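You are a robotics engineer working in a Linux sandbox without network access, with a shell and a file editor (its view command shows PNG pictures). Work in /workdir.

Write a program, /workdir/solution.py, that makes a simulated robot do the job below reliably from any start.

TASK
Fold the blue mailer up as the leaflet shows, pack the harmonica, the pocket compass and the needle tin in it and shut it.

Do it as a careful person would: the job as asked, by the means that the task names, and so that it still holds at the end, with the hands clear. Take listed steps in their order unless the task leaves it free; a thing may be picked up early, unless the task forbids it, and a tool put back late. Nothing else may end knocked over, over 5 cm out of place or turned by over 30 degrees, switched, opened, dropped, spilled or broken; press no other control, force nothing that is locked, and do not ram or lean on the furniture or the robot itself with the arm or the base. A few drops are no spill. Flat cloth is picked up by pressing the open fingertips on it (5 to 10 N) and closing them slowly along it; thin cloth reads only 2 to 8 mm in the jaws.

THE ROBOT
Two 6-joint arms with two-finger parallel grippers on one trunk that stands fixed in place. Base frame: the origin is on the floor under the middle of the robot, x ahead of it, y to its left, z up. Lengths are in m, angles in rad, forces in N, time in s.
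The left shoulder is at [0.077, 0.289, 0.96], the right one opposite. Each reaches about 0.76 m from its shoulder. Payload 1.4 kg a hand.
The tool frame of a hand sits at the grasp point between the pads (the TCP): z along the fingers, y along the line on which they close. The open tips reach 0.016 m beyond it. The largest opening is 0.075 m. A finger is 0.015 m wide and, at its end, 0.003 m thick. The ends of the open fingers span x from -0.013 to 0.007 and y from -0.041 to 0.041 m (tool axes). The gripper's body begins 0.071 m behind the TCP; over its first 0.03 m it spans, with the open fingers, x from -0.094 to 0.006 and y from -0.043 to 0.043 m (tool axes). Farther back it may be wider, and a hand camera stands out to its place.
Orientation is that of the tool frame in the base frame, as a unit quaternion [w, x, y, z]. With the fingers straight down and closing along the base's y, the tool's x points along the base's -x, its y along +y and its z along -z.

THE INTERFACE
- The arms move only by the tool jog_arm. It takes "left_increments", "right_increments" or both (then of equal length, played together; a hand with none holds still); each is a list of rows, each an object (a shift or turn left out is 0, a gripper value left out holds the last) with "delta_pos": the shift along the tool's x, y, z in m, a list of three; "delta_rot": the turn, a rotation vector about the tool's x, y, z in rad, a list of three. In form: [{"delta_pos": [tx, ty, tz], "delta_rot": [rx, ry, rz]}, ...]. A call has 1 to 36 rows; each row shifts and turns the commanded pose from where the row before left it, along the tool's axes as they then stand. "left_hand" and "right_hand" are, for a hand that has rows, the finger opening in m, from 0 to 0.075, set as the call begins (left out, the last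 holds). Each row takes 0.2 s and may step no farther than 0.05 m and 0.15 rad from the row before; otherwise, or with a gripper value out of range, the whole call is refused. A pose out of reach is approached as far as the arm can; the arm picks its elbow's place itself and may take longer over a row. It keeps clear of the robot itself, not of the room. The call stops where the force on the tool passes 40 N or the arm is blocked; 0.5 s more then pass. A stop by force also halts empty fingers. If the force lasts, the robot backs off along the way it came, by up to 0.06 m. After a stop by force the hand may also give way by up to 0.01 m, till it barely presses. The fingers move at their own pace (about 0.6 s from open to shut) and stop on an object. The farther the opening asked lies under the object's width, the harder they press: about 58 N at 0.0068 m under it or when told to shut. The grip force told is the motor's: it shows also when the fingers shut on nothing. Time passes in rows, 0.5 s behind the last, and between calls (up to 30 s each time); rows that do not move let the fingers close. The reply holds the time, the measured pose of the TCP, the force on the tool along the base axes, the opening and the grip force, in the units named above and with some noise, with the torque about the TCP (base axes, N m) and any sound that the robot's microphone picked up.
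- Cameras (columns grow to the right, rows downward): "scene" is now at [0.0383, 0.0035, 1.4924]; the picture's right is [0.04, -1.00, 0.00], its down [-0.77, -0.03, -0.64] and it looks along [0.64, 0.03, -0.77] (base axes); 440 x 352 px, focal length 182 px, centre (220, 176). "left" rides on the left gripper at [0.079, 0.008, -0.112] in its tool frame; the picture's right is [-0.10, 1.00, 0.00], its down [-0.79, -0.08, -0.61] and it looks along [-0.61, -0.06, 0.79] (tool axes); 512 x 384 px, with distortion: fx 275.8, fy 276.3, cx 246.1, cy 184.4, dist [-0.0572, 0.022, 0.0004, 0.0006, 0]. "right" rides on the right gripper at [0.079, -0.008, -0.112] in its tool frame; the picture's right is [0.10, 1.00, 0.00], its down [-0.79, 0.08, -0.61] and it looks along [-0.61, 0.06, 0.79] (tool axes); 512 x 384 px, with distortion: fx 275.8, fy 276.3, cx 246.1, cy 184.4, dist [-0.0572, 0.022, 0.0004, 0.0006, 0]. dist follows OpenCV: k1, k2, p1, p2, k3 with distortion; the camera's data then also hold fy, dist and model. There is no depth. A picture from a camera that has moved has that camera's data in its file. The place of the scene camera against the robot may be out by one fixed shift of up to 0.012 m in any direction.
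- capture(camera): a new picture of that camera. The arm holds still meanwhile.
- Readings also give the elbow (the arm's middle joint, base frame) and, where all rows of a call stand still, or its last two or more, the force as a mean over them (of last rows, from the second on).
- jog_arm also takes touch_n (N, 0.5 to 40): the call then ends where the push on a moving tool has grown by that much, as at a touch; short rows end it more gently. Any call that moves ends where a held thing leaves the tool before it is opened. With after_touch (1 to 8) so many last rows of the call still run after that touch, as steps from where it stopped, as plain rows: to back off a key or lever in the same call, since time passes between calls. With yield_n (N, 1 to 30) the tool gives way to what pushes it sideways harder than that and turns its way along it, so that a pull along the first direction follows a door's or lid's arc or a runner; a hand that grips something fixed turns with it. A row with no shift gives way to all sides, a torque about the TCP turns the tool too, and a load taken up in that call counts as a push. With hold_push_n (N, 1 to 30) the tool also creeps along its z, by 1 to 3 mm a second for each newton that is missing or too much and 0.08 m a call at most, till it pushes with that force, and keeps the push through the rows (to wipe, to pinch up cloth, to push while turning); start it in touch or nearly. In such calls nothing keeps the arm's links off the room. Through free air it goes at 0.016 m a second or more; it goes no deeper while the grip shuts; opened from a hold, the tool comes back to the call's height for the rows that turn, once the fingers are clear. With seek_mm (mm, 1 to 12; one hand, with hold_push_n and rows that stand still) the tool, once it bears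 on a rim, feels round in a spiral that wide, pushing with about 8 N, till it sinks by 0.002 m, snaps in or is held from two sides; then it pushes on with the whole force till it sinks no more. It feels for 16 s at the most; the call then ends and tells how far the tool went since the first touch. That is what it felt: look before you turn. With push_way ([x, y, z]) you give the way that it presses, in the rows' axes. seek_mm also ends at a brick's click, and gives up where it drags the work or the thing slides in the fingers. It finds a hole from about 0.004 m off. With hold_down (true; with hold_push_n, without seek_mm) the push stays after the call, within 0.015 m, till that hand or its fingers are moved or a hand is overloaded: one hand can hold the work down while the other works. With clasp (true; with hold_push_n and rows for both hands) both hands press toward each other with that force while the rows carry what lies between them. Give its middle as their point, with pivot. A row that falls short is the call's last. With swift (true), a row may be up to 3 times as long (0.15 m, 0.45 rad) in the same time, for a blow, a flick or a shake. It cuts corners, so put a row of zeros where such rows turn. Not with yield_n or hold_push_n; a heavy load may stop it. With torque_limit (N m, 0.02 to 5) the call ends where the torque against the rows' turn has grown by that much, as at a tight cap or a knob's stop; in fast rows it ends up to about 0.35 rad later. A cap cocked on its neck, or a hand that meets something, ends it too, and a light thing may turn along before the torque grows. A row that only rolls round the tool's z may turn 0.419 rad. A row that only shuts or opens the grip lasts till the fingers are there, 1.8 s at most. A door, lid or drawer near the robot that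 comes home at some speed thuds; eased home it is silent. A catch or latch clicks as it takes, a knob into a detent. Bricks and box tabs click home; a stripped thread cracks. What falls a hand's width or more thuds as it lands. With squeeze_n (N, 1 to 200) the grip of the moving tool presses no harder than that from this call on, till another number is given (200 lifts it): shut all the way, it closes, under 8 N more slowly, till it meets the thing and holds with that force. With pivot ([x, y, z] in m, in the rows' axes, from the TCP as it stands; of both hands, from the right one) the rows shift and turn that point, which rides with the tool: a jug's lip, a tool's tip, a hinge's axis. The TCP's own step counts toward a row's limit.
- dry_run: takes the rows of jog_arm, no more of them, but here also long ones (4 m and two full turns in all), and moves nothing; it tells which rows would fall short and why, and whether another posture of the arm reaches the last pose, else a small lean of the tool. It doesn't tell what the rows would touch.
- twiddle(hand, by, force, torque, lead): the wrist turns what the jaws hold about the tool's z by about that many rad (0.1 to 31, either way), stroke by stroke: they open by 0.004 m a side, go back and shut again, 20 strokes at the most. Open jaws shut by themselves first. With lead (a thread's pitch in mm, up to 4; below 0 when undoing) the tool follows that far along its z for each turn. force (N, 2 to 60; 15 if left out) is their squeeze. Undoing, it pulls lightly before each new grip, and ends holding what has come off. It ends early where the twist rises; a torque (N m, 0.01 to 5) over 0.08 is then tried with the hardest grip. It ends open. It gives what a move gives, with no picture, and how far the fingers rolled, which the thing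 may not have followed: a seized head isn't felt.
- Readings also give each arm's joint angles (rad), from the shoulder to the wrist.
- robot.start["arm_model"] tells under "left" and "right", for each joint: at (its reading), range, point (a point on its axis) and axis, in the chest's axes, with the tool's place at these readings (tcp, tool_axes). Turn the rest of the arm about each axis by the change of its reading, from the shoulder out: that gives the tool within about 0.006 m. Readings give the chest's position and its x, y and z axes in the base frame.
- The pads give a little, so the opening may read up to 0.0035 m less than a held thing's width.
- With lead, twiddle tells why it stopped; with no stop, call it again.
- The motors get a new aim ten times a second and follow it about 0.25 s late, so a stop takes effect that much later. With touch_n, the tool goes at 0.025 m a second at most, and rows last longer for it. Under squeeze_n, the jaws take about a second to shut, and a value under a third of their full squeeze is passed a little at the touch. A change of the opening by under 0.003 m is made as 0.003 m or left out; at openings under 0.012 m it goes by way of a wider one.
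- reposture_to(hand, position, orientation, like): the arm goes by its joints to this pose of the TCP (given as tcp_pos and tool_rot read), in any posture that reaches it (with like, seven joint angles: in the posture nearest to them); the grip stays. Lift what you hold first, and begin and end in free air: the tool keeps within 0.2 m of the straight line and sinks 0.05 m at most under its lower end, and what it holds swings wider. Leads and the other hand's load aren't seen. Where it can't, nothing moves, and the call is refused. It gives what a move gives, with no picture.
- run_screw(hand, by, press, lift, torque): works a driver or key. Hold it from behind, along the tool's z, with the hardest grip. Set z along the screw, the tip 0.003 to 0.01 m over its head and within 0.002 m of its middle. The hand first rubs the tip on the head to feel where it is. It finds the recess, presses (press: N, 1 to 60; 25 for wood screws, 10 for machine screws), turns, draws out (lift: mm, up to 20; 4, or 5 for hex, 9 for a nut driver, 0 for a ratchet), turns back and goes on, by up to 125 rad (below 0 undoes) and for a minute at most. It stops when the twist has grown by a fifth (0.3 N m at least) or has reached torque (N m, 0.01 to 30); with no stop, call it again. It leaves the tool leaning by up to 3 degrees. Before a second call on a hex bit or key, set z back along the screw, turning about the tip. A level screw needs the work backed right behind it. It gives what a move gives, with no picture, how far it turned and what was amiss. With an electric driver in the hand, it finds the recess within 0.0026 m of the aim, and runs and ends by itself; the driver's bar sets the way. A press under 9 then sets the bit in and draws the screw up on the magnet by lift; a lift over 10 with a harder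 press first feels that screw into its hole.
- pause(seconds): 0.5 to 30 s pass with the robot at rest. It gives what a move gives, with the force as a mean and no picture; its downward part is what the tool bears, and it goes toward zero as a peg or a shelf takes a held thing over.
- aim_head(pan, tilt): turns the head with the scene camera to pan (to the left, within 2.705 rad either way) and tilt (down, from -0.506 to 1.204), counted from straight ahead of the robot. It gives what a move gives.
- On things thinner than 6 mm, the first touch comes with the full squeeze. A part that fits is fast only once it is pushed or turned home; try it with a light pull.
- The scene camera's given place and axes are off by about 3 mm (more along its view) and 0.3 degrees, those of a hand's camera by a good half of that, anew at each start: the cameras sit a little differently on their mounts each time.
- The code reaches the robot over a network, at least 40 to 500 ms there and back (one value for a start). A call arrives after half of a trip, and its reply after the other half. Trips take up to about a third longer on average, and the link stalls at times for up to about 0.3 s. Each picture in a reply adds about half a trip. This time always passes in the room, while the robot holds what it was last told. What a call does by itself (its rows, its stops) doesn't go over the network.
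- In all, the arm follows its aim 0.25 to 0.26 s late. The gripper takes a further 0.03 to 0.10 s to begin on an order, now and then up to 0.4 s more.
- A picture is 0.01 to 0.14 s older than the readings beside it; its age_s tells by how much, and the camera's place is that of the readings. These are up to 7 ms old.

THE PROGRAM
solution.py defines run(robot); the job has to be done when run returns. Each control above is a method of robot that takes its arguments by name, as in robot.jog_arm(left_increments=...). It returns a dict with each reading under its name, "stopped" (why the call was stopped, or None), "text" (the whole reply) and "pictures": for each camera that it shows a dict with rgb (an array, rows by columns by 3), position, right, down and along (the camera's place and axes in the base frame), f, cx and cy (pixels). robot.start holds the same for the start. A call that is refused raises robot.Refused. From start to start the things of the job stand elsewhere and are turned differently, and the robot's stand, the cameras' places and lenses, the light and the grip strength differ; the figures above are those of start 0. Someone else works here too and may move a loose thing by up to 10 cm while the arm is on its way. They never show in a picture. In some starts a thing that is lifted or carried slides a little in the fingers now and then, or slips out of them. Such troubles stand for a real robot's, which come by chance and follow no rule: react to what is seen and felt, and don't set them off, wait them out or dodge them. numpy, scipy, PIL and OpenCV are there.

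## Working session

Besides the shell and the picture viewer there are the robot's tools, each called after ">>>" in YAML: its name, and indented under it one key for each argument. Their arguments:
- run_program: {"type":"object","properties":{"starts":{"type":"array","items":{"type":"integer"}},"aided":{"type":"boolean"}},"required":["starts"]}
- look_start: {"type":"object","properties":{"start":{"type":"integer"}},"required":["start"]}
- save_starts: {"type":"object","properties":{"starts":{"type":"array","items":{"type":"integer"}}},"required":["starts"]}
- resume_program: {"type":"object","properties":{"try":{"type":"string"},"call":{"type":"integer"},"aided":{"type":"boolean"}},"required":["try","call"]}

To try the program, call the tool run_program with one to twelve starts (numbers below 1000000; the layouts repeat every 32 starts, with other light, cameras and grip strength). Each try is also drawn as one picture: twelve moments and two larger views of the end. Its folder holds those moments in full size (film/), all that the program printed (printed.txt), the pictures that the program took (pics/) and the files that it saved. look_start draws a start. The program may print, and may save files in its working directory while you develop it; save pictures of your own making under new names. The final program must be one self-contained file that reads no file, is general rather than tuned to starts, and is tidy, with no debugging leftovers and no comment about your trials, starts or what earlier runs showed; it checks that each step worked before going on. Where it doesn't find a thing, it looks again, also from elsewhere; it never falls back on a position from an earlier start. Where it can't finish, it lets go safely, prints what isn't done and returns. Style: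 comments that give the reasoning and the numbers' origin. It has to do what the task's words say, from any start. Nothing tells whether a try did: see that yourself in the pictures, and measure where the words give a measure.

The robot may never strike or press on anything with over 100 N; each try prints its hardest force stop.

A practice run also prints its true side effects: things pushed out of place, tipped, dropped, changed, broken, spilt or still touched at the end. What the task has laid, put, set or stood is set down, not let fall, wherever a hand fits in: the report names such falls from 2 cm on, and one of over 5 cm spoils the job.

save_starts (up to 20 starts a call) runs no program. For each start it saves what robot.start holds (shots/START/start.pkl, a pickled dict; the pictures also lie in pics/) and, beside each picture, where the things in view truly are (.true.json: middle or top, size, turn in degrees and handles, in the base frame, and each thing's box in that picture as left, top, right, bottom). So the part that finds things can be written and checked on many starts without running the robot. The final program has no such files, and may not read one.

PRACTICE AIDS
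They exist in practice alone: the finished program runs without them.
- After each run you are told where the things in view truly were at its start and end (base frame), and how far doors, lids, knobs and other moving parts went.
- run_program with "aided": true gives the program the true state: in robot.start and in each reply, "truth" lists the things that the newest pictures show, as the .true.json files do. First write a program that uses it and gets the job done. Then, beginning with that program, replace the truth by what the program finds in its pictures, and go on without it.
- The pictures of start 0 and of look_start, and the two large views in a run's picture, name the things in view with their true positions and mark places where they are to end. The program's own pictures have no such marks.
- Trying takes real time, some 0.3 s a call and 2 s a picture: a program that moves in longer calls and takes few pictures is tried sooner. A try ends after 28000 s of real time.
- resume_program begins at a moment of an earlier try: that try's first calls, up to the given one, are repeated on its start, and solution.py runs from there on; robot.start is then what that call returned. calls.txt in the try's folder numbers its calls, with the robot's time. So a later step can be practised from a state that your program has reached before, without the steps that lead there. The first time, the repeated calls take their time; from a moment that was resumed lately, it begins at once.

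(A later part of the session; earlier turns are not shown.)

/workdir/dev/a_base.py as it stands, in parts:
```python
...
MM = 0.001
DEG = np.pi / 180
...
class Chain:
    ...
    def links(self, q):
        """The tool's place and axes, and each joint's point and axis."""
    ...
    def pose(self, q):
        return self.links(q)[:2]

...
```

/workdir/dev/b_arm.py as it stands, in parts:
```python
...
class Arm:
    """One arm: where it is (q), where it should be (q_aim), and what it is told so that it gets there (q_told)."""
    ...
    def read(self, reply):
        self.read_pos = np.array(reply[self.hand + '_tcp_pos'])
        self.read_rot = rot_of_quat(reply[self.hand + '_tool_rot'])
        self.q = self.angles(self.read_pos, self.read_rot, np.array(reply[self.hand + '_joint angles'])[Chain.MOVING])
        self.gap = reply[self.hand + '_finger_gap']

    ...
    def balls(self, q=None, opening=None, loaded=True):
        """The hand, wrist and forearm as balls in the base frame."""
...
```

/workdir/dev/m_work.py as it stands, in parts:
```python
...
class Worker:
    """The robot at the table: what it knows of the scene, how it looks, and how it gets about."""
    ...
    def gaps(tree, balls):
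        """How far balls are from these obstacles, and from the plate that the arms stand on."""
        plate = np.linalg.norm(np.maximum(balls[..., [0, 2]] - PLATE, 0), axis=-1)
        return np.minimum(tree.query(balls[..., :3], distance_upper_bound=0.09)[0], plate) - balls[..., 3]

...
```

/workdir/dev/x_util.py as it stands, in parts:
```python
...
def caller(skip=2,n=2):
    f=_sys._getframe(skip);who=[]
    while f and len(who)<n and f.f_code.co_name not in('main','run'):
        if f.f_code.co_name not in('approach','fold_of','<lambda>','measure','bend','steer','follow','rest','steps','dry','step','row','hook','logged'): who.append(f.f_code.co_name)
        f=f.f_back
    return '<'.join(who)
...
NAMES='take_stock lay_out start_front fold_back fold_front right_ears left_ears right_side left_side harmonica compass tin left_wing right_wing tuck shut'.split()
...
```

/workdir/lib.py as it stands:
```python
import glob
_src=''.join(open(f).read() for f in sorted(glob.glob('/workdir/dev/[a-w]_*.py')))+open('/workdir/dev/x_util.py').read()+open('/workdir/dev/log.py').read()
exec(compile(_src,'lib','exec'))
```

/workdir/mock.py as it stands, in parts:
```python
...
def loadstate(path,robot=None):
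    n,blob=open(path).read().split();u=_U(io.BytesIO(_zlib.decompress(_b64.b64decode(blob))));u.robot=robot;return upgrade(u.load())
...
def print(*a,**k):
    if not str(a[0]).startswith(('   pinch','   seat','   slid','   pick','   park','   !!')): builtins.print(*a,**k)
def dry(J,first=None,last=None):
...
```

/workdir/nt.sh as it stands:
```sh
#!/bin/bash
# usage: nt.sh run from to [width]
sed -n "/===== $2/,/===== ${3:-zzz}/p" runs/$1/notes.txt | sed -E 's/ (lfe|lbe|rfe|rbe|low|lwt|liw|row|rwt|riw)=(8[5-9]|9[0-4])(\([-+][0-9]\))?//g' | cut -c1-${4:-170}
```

```bash
cd /workdir; cat > a1.py <<'EOF'
exec(open('mock.py').read().split("if __name__")[0])
np.set_printoptions(precision=3,suppress=True,linewidth=200)
import glob
_r2=Arm.row
LOG=[]
def row2(a):
    r=_r2(a);who=caller(2,3)
    if 'push_flap' in who or 'fold_ears' in who:
        b=a.balls(a.q_told);pos,rot=a.nominal.pose(a.q_told)
        cam=pos+rot@np.array([89,9*a.side,-125])*MM
        LOG.append((a.hand,who,pos,cam,Worker.gaps(NONE,b).min(),a.q_told.copy(),a.nominal.links(a.q_told)[2]))
    return r
Arm.row=row2
for p in sys.argv[1:]:
    J=loadstate(p);LOG.clear();dry(J,last=NAMES[J.done])
    L=[l for l in LOG if 'push_flap' in l[1]]
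    m=min(L,key=lambda l:l[3][0])
    print(p,'lw',np.array(J.lengthwise),m[0],'err',np.round(J.left.error[:6]/DEG,1),'tcp',m[2],'cam',m[3],'gap %.0f'%(m[4]*1e3),m[1][:22],'q',m[5].round(2))
EOF
python3 a1.py runs/086_start*/state_right_ears.txt runs/085*/state_right_ears.txt runs/084*/state_right_ears.txt 2>&1 | grep -v '     !' | cut -c1-260
```

```text
runs/086_start64/state_right_ears.txt lw [ 0.42 -0.03  0.  ] left err [-0.4  0.8  0.5  0.3 -2.2  1.2] tcp [0.332 0.117 0.795] cam [0.196 0.178 0.834] gap 12 travel<push_flap<fold_ q [ 0.22  0.45  2.71 -0.82  0.94  0.72]
runs/086_start65/state_right_ears.txt lw [0.42 0.05 0.  ] left err [ 0.3  0.6  0.5 -3.1  1.2 -0.1] tcp [0.311 0.165 0.746] cam [0.177 0.219 0.8  ] gap 6 push_flap<fold_ears<<m q [ 0.04  0.65  2.74 -0.87  0.87  0.59]
runs/086_start66/state_right_ears.txt lw [0.42 0.03 0.  ] left err [ 0.1  0.8 -0.  -1.2 -0.2 -0.5] tcp [0.325 0.153 0.775] cam [0.191 0.213 0.819] gap 13 push_flap<fold_ears<<m q [ 0.06  0.53  2.72 -0.81  0.84  0.61]
runs/086_start67/state_right_ears.txt lw [0.42  0.013 0.   ] left err [ 0.5  0.1  0.2  2.2  1.6 -1.1] tcp [0.32  0.161 0.81 ] cam [0.185 0.226 0.843] gap 13 travel<push_flap<fold_ q [ 0.    0.37  2.77 -0.71  0.74  0.56]
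runs/086_start69/state_right_ears.txt lw [ 0.42 -0.06  0.  ] left err [0.4 0.8 0.4 2.5 1.3 2.6] tcp [0.319 0.091 0.803] cam [0.185 0.159 0.835] gap 8 travel<push_flap<fold_ q [ 0.32  0.43  2.75 -0.93  0.99  0.77]
runs/086_start70/state_right_ears.txt lw [ 0.42  -0.033  0.   ] left err [ 0.   0.9 -0.3  2.  -0.  -1.5] tcp [0.32  0.118 0.806] cam [0.185 0.18  0.843] gap 12 travel<push_flap<fold_ q [ 0.2   0.41  2.77 -0.87  0.91  0.76]
runs/086_start72/state_right_ears.txt lw [0.42  0.012 0.   ] left err [ 0.2  1.   0.4 -0.1  0.7  2. ] tcp [0.328 0.163 0.803] cam [0.194 0.229 0.837] gap 14 travel<push_flap<fold_ q [ 0.01  0.39  2.72 -0.66  0.77  0.51]
runs/086_start75/state_right_ears.txt lw [ 0.42 -0.06  0.  ] left err [-0.6  1.1 -0.1  3.3 -0.1  1.6] tcp [0.306 0.092 0.802] cam [0.172 0.158 0.837] gap 4 travel<push_flap<fold_ q [ 0.33  0.42  2.8  -0.95  1.01  0.8 ]
runs/086_start76/state_right_ears.txt lw [ 0.435 -0.032  0.   ] left err [-0.4  0.9 -0.3 -0.5 -2.4 -1. ] tcp [0.34  0.117 0.795] cam [0.205 0.177 0.839] gap 25 travel<push_flap<fold_ q [ 0.2   0.45  2.67 -0.76  0.93  0.74]
runs/086_start77/state_right_ears.txt lw [0.42 0.05 0.  ] left err [-0.5  0.5  0.1  2.5 -0.3  3.1] tcp [0.325 0.154 0.768] cam [0.189 0.218 0.8  ] gap 13 push_flap<fold_ears<<m q [ 0.07  0.58  2.75 -0.95  0.85  0.54]
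runs/086_start79/state_right_ears.txt lw [ 0.42  -0.035  0.   ] left err [-0.3  1.  -0.  -1.8 -1.5  0.7] tcp [0.318 0.122 0.788] cam [0.185 0.182 0.836] gap 5 travel<push_flap<fold_ q [ 0.21  0.44  2.73 -0.77  0.95  0.71]
runs/086_start80/state_right_ears.txt lw [0.455 0.033 0.   ] left err [-0.5  0.7  0.4 -3.4  0.1  1.4] tcp [0.357 0.149 0.76 ] cam [0.225 0.212 0.809] gap 47 push_flap<fold_ears<<m q [ 0.07  0.62  2.55 -0.68  0.84  0.58]
runs/085_start122/state_right_ears.txt lw [ 0.42  -0.057  0.   ] left err [-0.8  0.9 -0.3  0.2 -2.  -1.4] tcp [0.316 0.088 0.8  ] cam [0.182 0.15  0.842] gap 6 travel<push_flap<fold_ q [ 0.34  0.44  2.74 -0.88  1.01  0.85]
runs/085_start95/state_right_ears.txt lw [0.42  0.018 0.   ] left err [-0.4  0.5  1.  -1.1 -1.1  0.9] tcp [0.327 0.164 0.795] cam [0.193 0.229 0.835] gap 13 travel<push_flap<fold_ q [ 0.01  0.42  2.71 -0.65  0.78  0.52]
runs/084_start59/state_right_ears.txt lw [0.42  0.015 0.   ] left err [ 0.1  1.6  0.3 -0.7  0.2 -3.1] tcp [0.325 0.163 0.802] cam [0.191 0.223 0.845] gap 12 travel<push_flap<fold_ q [ 0.    0.4   2.72 -0.64  0.77  0.59]
runs/084_start61/state_right_ears.txt lw [0.42  0.022 0.   ] left err [-0.6  0.6  0.7  2.4 -0.9  1.6] tcp [0.32  0.167 0.807] cam [0.185 0.233 0.837] gap 10 travel<push_flap<fold_ q [-0.    0.34  2.77 -0.69  0.77  0.49]
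runs/084_start62/state_right_ears.txt lw [ 0.42 -0.06  0.  ] left err [ 0.1  0.9 -1.  -1.1 -0.8  2.8] tcp [0.312 0.094 0.789] cam [0.18  0.158 0.835] gap 10 travel<push_flap<fold_ q [ 0.33  0.45  2.73 -0.83  1.02  0.78]
runs/084_start63/state_right_ears.txt lw [0.42  0.022 0.   ] left err [-0.3  0.6  0.9 -1.1 -1.2  0.9] tcp [0.328 0.171 0.795] cam [0.194 0.234 0.835] gap 13 travel<push_flap<fold_ q [-0.01  0.4   2.71 -0.61  0.78  0.49]
runs/084_start68/state_right_ears.txt lw [ 0.42 -0.06  0.  ] left err [-0.3  1.2 -0.2 -1.3 -2.9  1.4] tcp [0.329 0.088 0.793] cam [0.194 0.148 0.835] gap 10 travel<push_flap<fold_ q [ 0.34  0.46  2.69 -0.84  1.04  0.82]
runs/084_start71/state_right_ears.txt lw [ 0.42 -0.06  0.  ] left err [ 0.2  1.  -0.4  3.   1.4  0.4] tcp [0.312 0.087 0.81 ] cam [0.178 0.155 0.842] gap 8 travel<push_flap<fold_ q [ 0.33  0.42  2.77 -0.95  0.98  0.82]
runs/084_start73/state_right_ears.txt lw [0.42 0.05 0.  ] left err [-0.4  0.8  0.2  1.1  0.1  0.9] tcp [0.318 0.158 0.763] cam [0.184 0.221 0.803] gap 9 push_flap<fold_ears<<m q [ 0.05  0.6   2.74 -0.89  0.83  0.55]
runs/084_start74/state_right_ears.txt lw [0.42  0.025 0.   ] left err [-0.2  1.3 -0.2 -0.  -0.2  4.6] tcp [0.324 0.171 0.798] cam [0.191 0.24  0.831] gap 12 travel<push_flap<fold_ q [-0.02  0.39  2.72 -0.62  0.76  0.42]
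runs/084_start78/state_right_ears.txt lw [ 0.43 -0.02  0.  ] left err [ 0.6  0.9 -0.4 -0.7  1.4  1.8] tcp [0.336 0.131 0.798] cam [0.205 0.199 0.838] gap 20 travel<push_flap<fold_ q [ 0.14  0.44  2.66 -0.7   0.84  0.63]
runs/084_start81/state_right_ears.txt lw [ 0.42  -0.027  0.   ] left err [0.1 1.4 0.3 0.  0.6 1.8] tcp [0.328 0.123 0.792] cam [0.194 0.186 0.833] gap 12 travel<push_flap<fold_ q [ 0.19  0.46  2.71 -0.79  0.91  0.69]
runs/084_start85/state_right_ears.txt lw [ 0.42 -0.06  0.  ] left err [-0.5  0.6  0.  -1.7 -1.2  1.5] tcp [0.323 0.09  0.791] cam [0.19  0.154 0.835] gap 11 travel<push_flap<fold_ q [ 0.33  0.46  2.7  -0.83  1.01  0.79]
runs/084_start90/state_right_ears.txt lw [ 0.42  -0.058  0.   ] left err [-0.8  0.9 -0.3  0.3 -2.1 -1.3] tcp [0.326 0.089 0.8  ] cam [0.19  0.148 0.843] gap 12 travel<push_flap<fold_ q [ 0.33  0.44  2.71 -0.85  1.03  0.85]
```

View /workdir/runs/086_start75/film.png

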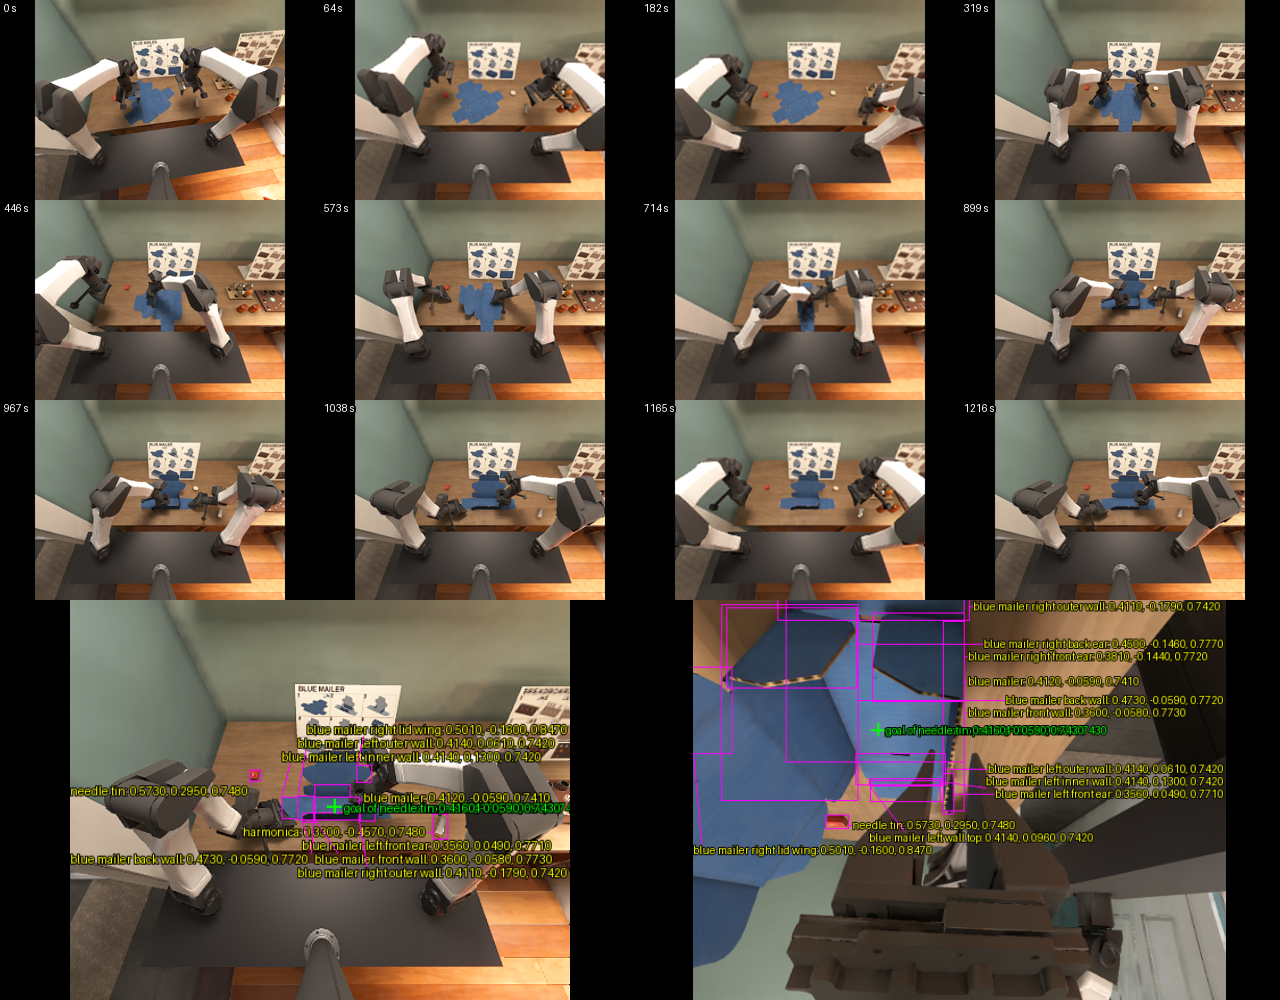

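```bash
cd /workdir; for d in runs/08[0-6]*; do [ -f $d/notes.txt ] || continue; l=$(sed -n '/===== right_ears/,/===== left_ears/p' $d/notes.txt | grep -m1 'M push_flap'); e=$(grep -m1 'edge' $d/notes.txt | cut -d' ' -f5-); [ -n "$l" ] && echo "$(basename $d) $e | $(echo $l | sed -E 's/.*\(prior [^)]*\) //; s/ (l|tf|llw|rlw)=[-0-9]+(\([-+][0-9]+\))?//g')"; done | cut -c1-190
```

```text
083_start36 edge 0.185 C 0.375 -0.060 span [-565.  475.] | fw=89(+4) bw=82 lfe=-27 lbe=-17 rfe=-27(+33) rbe=-17 misfit 0.01
083_start39 edge 0.235 C 0.420 -0.060 span [-550.  470.] | fw=90(+3) bw=81 lfe=-12 lbe=-12(+5) rfe=-12 rbe=-12 misfit 0.01
083_start40 edge 0.235 C 0.415 0.025 span [-450.  560.] | fw=90(+3) bw=81 lfe=-13 lbe=-13(+3) rfe=-13(-3) rbe=-13 misfit 0.01
083_start42 edge 0.240 C 0.420 0.013 span [-485.  570.] | fw=90(+4) bw=82 lfe=-11 lbe=-14 rfe=-11(-3) rbe=-14 misfit 0.01
083_start43 edge 0.240 C 0.420 -0.060 span [-550.  480.] | fw=91(+3) bw=82 lfe=-15 lbe=-13(+3) rfe=-15 rbe=-13 misfit 0.01
083_start49 edge 0.285 C 0.420 -0.033 span [-525.  520.] | fw=90(+4) bw=82 lfe=-16 lbe=-13(+4) rfe=-16 rbe=-13 misfit 0.01
083_start50 edge 0.340 C 0.440 -0.030 span [-525.  525.] | fw=90(+3) bw=80 lfe=-10 lbe=-13(+5) rfe=-10(-4) rbe=-13 misfit 0.01
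083_start51 edge 0.240 C 0.420 -0.017 span [-500.  525.] | fw=90 bw=82 lfe=-14 lbe=-12(+4) rfe=-14 rbe=-12 misfit 0.01
083_start53 edge 0.245 C 0.420 -0.060 span [-550.  470.] | fw=90(+3) bw=80 lfe=-13 lbe=-10(+3) rfe=-13(-3) rbe=-10 misfit 0.01
083_start55 edge 0.290 C 0.420 -0.060 span [-574.  479.] | fw=90(+3) bw=80 lfe=-14 lbe=-12(+6) rfe=-14 rbe=-12 misfit 0.01
083_start58 edge 0.190 C 0.385 -0.058 span [-535.  480.] | fw=89(-11) bw=82 lfe=-35(+34) lbe=-13(+5) rfe=-35 rbe=-13 misfit 0.02
084_start59 edge 0.240 C 0.420 0.015 span [-480.  570.] | fw=90(+4) bw=81 lfe=-14 lbe=-13(+4) rfe=-14 rbe=-13 misfit 0.01
084_start61 edge 0.240 C 0.420 0.022 span [-470.  575.] | fw=90(+4) bw=82 lfe=-12 lbe=-13 rfe=-12(-3) rbe=-13 misfit 0.01
084_start62 edge 0.295 C 0.420 -0.060 span [-580.  475.] | fw=89 bw=77 lbe=-11(+3) rfe=-1(-7) rbe=-11 misfit 0.01
084_start63 edge 0.185 C 0.375 0.022 span [-470.  575.] | fw=90(+4) bw=81 lfe=-8 lbe=-17 rfe=-8(-3) rbe=-17 misfit 0.01
084_start68 edge 0.185 C 0.375 -0.060 span [-540.  475.] | fw=90(+3) bw=78 lfe=-14 lbe=-12 rfe=-14 rbe=-12 misfit 0.01
084_start71 edge 0.240 C 0.420 -0.060 span [-555.  475.] | fw=90(+3) bw=80 lfe=-11 lbe=-8(+4) rfe=-11 rbe=-8 misfit 0.01
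084_start73 edge 0.240 C 0.400 0.050 span [-420.  615.] | fw=89(+3) bw=83 lfe=-13 lbe=-14 rfe=-13 rbe=-14 misfit 0.01
084_start74 edge 0.235 C 0.420 0.025 span [-465.  575.] | fw=90(+3) bw=80 lfe=-11 lbe=-14(+5) rfe=-11 rbe=-14 misfit 0.01
084_start78 edge 0.330 C 0.430 -0.020 span [-510.  530.] | fw=90(+3) bw=80 lbe=-13 rfe=-1(-6) rbe=-13 misfit 0.01
084_start81 edge 0.285 C 0.420 -0.027 span [-520.  525.] | fw=90 bw=81 lfe=-14 lbe=-12(+5) rfe=-14(-3) rbe=-12 misfit 0.01
084_start85 edge 0.240 C 0.420 -0.060 span [-615.  480.] | fw=90(+4) bw=80 lfe=-16 lbe=-12(+8) rfe=-16(-4) rbe=-12 misfit 0.01
084_start90 edge 0.190 C 0.385 -0.058 span [-535.  480.] | fw=90(-6) bw=83 lfe=-38(+35) lbe=-13(+11) rfe=-38 rbe=-13 misfit 0.02
085_start122 edge 0.190 [[390.0, -57.0], [420.0, -57.0]] | fw=90 bw=82 lfe=-14 lbe=-13(+5) rfe=-14 rbe=-13 misfit 0.01
085_start95 edge 0.190 [[375.0, 0.0], [420.0, 18.0]] | fw=91 bw=82 lfe=-15 lbe=-14(+4) rfe=-15(-3) rbe=-14 misfit 0.01
086_start64 edge 0.280 [[420.0, -30.0], [420.0, -30.0]] | fw=89(+3) bw=81 lfe=-13 lbe=-12 rfe=-13 rbe=-12 misfit 0.01
086_start65 edge 0.250 [[420.0, 0.0], [420.0, 50.0]] | fw=91(+3) bw=84 lfe=-14 lbe=-20(+6) rfe=-14 rbe=-20 misfit 0.01
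086_start66 edge 0.240 [[420.0, 0.0], [420.0, 30.0]] | fw=90(+3) bw=81 lfe=-7 lbe=-13 rfe=-7(-4) rbe=-13 misfit 0.01
086_start67 edge 0.290 [[420.0, 0.0], [420.0, 13.0]] | fw=90(+3) bw=82 lfe=-10 lbe=-13(+3) rfe=-10 rbe=-13 misfit 0.01
086_start69 edge 0.235 [[420.0, -60.0], [420.0, -60.0]] | fw=90(+3) bw=80 lfe=-12 lbe=-9(+3) rfe=-12(+3) rbe=-9 misfit 0.01
086_start70 edge 0.285 [[420.0, -32.0], [420.0, -32.0]] | fw=91(+3) bw=81 lfe=-12 lbe=-13 rfe=-12 rbe=-13 misfit 0.01
086_start72 edge 0.235 [[415.0, 0.0], [420.0, 12.0]] | fw=90 bw=81 lfe=-33(+5) lbe=-13(+3) rfe=-33(-3) rbe=-13 misfit 0.01
086_start75 edge 0.240 [[420.0, -60.0], [420.0, -60.0]] | fw=90 bw=80 lfe=-14 lbe=-12(+4) rfe=-14 rbe=-12 misfit 0.01
086_start76 edge 0.335 [[435.0, -32.0], [435.0, -32.0]] | fw=89 bw=78 lfe=-12 lbe=-11(+5) rfe=-12 rbe=-12 misfit 0.01
086_start77 edge 0.290 [[420.0, 0.0], [420.0, 50.0]] | fw=90(+4) bw=79 lfe=-13 lbe=-12 rfe=-13 rbe=-12 misfit 0.01
086_start79 edge 0.240 [[420.0, -35.0], [420.0, -35.0]] | fw=90(+4) bw=82 lfe=-12 lbe=-12 rfe=-12(-4) rbe=-12 misfit 0.01
086_start80 edge 0.355 [[445.0, 0.0], [455.0, 33.0]] | fw=92 bw=80 lfe=-8 lbe=-13(+5) rfe=-8 rbe=-13 misfit 0.01
```

```bash
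cd /workdir; ./nt.sh 086_start72 start_front left_ears 200; echo; ./nt.sh 086_start65 start_front left_ears 200
```

```text
199 ===== start_front
205 M hold<start_flap err -1 -1 -0.2 (prior -1 -1 -0.2)  misfit 0.01
215 M lift<start_flap err -1 -1 -0.2 (prior -1 -1 -0.2)  misfit 0.01
231 M start_flap<start_front err 1 0 -0.3 (prior -1 -1 -0.2) fw=19(-3) misfit 0.01
239 M hold<start_front err -1 -1 -0.2 (prior 1 0 -0.3) fw=19 misfit 0.01
247 M tilt_up<start_front err -1 3 -0.2 (prior -1 -0 -0.2) fw=19 misfit 0.01
264 M check<start_front err 0 4 -0.2 (prior -1 3 -0.2) fw=26 rfe=0(-3) misfit 0.01
265 == checkpoint start_front t 318.1
265 ===== fold_back
272 M hold<start_flap err -1 0 -0.1 (prior 0 4 -0.2) fw=26 rfe=0(-3) misfit 0.00
282 M lift<start_flap err -2 -1 -0.1 (prior -1 -1 -0.1) fw=26(+3) rfe=0(-3) misfit 0.00
298 M start_flap<fold_back err -1 -1 0.3 (prior -2 -1 -0.1) fw=26 tf=19(-5) rfe=0(-3) misfit 0.00
306 M hold<fold_back err 1 0 0.0 (prior -1 -3 0.3) fw=26 tf=19 misfit 0.01
316 M scoop<raise_lid err -2 0 -0.0 (prior 0 0 0.0) fw=26 tf=19 misfit 0.01
325    >> close_on<scoop stopped in row 1 (right hand): the force on the tool passed its limit at 40 N (the reading
327    pinch tuck flap left 2.0
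354 M push_wall<fold_back err -2 -2 0.2 (prior -2 -4 -0.0) fw=26(-5) bw=41(-3) l=1(+3) tf=16 lfe=0(+5) misfit 0.01
386 M check<fold_back err -1 1 0.6 (prior -2 -1 0.2) fw=26 bw=86 l=-8 tf=17(+3) lfe=0(+4) lbe=-14 llw=0(+3) rbe=-14 misfit 0.01
386 == checkpoint fold_back t None
386 ===== fold_front
393 M hold<fold_front err 0 0 0.4 (prior -1 1 0.6) fw=26 bw=86 l=-8 tf=17 lbe=-14(+5) llw=0(+3) rbe=-14 misfit 0.02
402 M push_wall<fold_front err -2 4 0.6 (prior 0 0 0.4) fw=26 bw=86(+7) l=-8(-8) tf=17(+4) lbe=-13 rfe=0(-5) rbe=-13 misfit 0.03
434 M check<fold_front err -0 -0 0.1 (prior -1 0 -0.6) fw=93(+3) bw=86 l=-8 tf=17 lfe=-33(+25) lbe=-13(+5) rfe=-33(+18) rbe=-13 misfit 0.03
434 == checkpoint fold_front t None
434 ===== right_ears
441 M pinch<pinch_front err -1 1 -0.2 (prior -0 -0 0.1) fw=93 bw=86 l=-8 tf=17(+5) lfe=-33(+23) lbe=-13(+5) rfe=-33(+3) rbe=-13 misfit 0.02
448    pinch front wall left 2.6
457 M push_flap<fold_ears err -0 -1 -0.1 (prior -1 -1 -1.0) fw=90 bw=81 l=-8 tf=17 lfe=-33(+5) lbe=-13(+3) rfe=-33(-3) rbe=-13 misfit 0.01
494 M check<fold_ears err 0 -0 0.8 (prior -0 -0 0.9) fw=90(+3) bw=81 l=-8(+3) tf=17(-3) lfe=-33(+3) lbe=-13 rfe=-37(+121) rbe=-13 misfit 0.01
500 M push_flap<fold_ears err -1 -1 0.7 (prior 0 -0 0.8) fw=90(+3) bw=81 l=-8 tf=17 lfe=-33 lbe=-13 rfe=-37(+121) rbe=-13 misfit 0.01
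535 M check<fold_ears err -1 -0 0.1 (prior -1 -2 -0.3) fw=90(+3) bw=77 l=-8 tf=17(+3) lfe=-33 lbe=-13 rfe=-37(+121) misfit 0.01
541 M push_flap<fold_ears err -1 -0 0.0 (prior -1 -0 0.1) fw=90(+4) bw=77 l=-8 tf=17(+3) lfe=-33 lbe=-13 rfe=-37(+121) rlw=1(+3) misfit 0.01
578 M check<fold_ears err -0 -1 0.4 (prior -2 -1 0.0) fw=90(+3) bw=77(+3) l=-8(-4) tf=17(+4) lfe=-33 lbe=-13 rfe=-41(+125) misfit 0.02
581 == checkpoint right_ears t 729.1
581 ===== left_ears

174 ===== start_front
180 M hold<start_flap err -2 -0 -0.5 (prior -1 0 -0.3)  misfit 0.00
191 M lift<start_flap err -2 0 -0.4 (prior -2 1 -0.5)  misfit 0.01
209 M start_flap<start_front err 0 2 -0.5 (prior -2 0 -0.4) fw=18(-3) misfit 0.01
217 M hold<start_front err -2 -0 -0.4 (prior 0 2 -0.5) fw=18 misfit 0.00
228 M tilt_up<start_front err 0 3 -0.4 (prior -2 1 -0.4) fw=18 misfit 0.01
246 M check<start_front err 1 5 -0.3 (prior 0 3 -0.4) fw=27 lfe=0(-3) misfit 0.01
247 == checkpoint start_front t 308.8
247 ===== fold_back
254 M hold<start_flap err -0 0 -0.0 (prior 1 5 -0.3) fw=27 misfit 0.00
258    >> hold<start_flap stopped in row 7 (right hand): the arm was blocked (hand on something outside); the comman
266 M lift<start_flap err -3 0 -0.2 (prior -0 0 -0.0) fw=26 misfit 0.01
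284 M start_flap<fold_back err -1 -1 0.1 (prior -3 0 -0.2) fw=26 tf=13(-7) misfit 0.00
290 M lift<start_flap err -1 -0 0.1 (prior -1 -1 0.1) fw=26 tf=13(-8) misfit 0.00
306 M start_flap<fold_back err -1 -1 0.4 (prior -1 -0 0.1) fw=26 tf=18(-7) lfe=0(-3) misfit 0.00
314 M hold<fold_back err -0 0 0.4 (prior 0 -0 0.4) fw=26 tf=18 lfe=0(-4) misfit 0.01
324 M scoop<raise_lid err 0 -1 0.5 (prior -0 -1 0.4) fw=26 tf=18 lfe=0(-3) misfit 0.01
334    pinch tuck flap left 2.1
361 M push_wall<fold_back err 0 -3 -0.2 (prior 0 -7 -0.5) fw=26 bw=42(-3) l=1(+3) tf=16 lfe=0(-3) misfit 0.00
392 M check<fold_back err -2 1 0.1 (prior 1 -0 -0.2) fw=26 bw=88(-3) l=-8(+9) tf=19(-8) lbe=-20(+14) rbe=-20(+6) rlw=0(-3) misfit 0.01
392 == checkpoint fold_back t None
392 ===== fold_front
399 M hold<fold_front err -1 1 -0.2 (prior -2 1 0.1) fw=26 bw=88 l=-8(+3) tf=19 lbe=-20(+17) llw=0(+4) rbe=-20(+3) misfit 0.01
409 M push_wall<fold_front err -1 6 0.1 (prior -1 1 -0.2) fw=26 bw=88 l=-8 tf=19 lbe=-20(+15) llw=0(+4) rfe=0(-4) rbe=-20(+8) misfit 0.03
441 M check<fold_front err -2 -1 -0.6 (prior -2 -0 -1.2) fw=88(+3) bw=87 l=-8(+3) tf=19 lfe=-14 lbe=-20(+20) rfe=-14 rbe=-20(+6) misfit 0.01
441 == checkpoint fold_front t None
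441 ===== right_ears
448 M pinch<pinch_front err -2 0 -0.8 (prior -2 -1 -0.6) fw=88 bw=87 l=-8 tf=19(+3) lfe=-14 lbe=-20(+14) llw=0(+4) rfe=-14 rbe=-20 rlw=0(+3) misfit 0.01
457    pinch front wall left 2.4
469 M push_flap<fold_ears err 0 0 0.0 (prior 3 12 0.0) fw=91(+3) bw=84 l=-8 tf=19 lfe=-14 lbe=-20(+6) llw=0(+4) rfe=-14 rbe=-20 misfit 0.01
506 M check<fold_ears err 0 -0 -0.1 (prior -2 0 0.0) fw=91(+3) bw=84 l=-8(+3) tf=19(-5) lfe=-13 lbe=-20(+4) llw=0(+4) rbe=-20 misfit 0.01
512 M push_flap<fold_ears err -0 -1 -0.1 (prior 0 -0 -0.1) fw=91(+3) bw=84 l=-8 tf=19 lfe=-13 lbe=-20(+4) llw=0(+4) rbe=-20 misfit 0.01
547 M check<fold_ears err -0 -1 0.3 (prior -1 -2 -0.1) fw=91(+3) bw=80 l=-9 tf=19 lfe=-13 lbe=-20 llw=0(+4) rfe=70(+14) misfit 0.01
553 M push_flap<fold_ears err -0 -1 0.4 (prior -0 -1 0.3) fw=91(+3) bw=80 l=-9 tf=19 lfe=-13 lbe=-20 llw=0(+4) rfe=70(+14) misfit 0.01
590 M check<fold_ears err 0 -1 0.4 (prior -1 -1 0.4) fw=91(+3) bw=78 l=-9 tf=19 lfe=-13 lbe=-20 llw=0(+4) misfit 0.01
593 == checkpoint right_ears t 776.2
593 ===== left_ears
```

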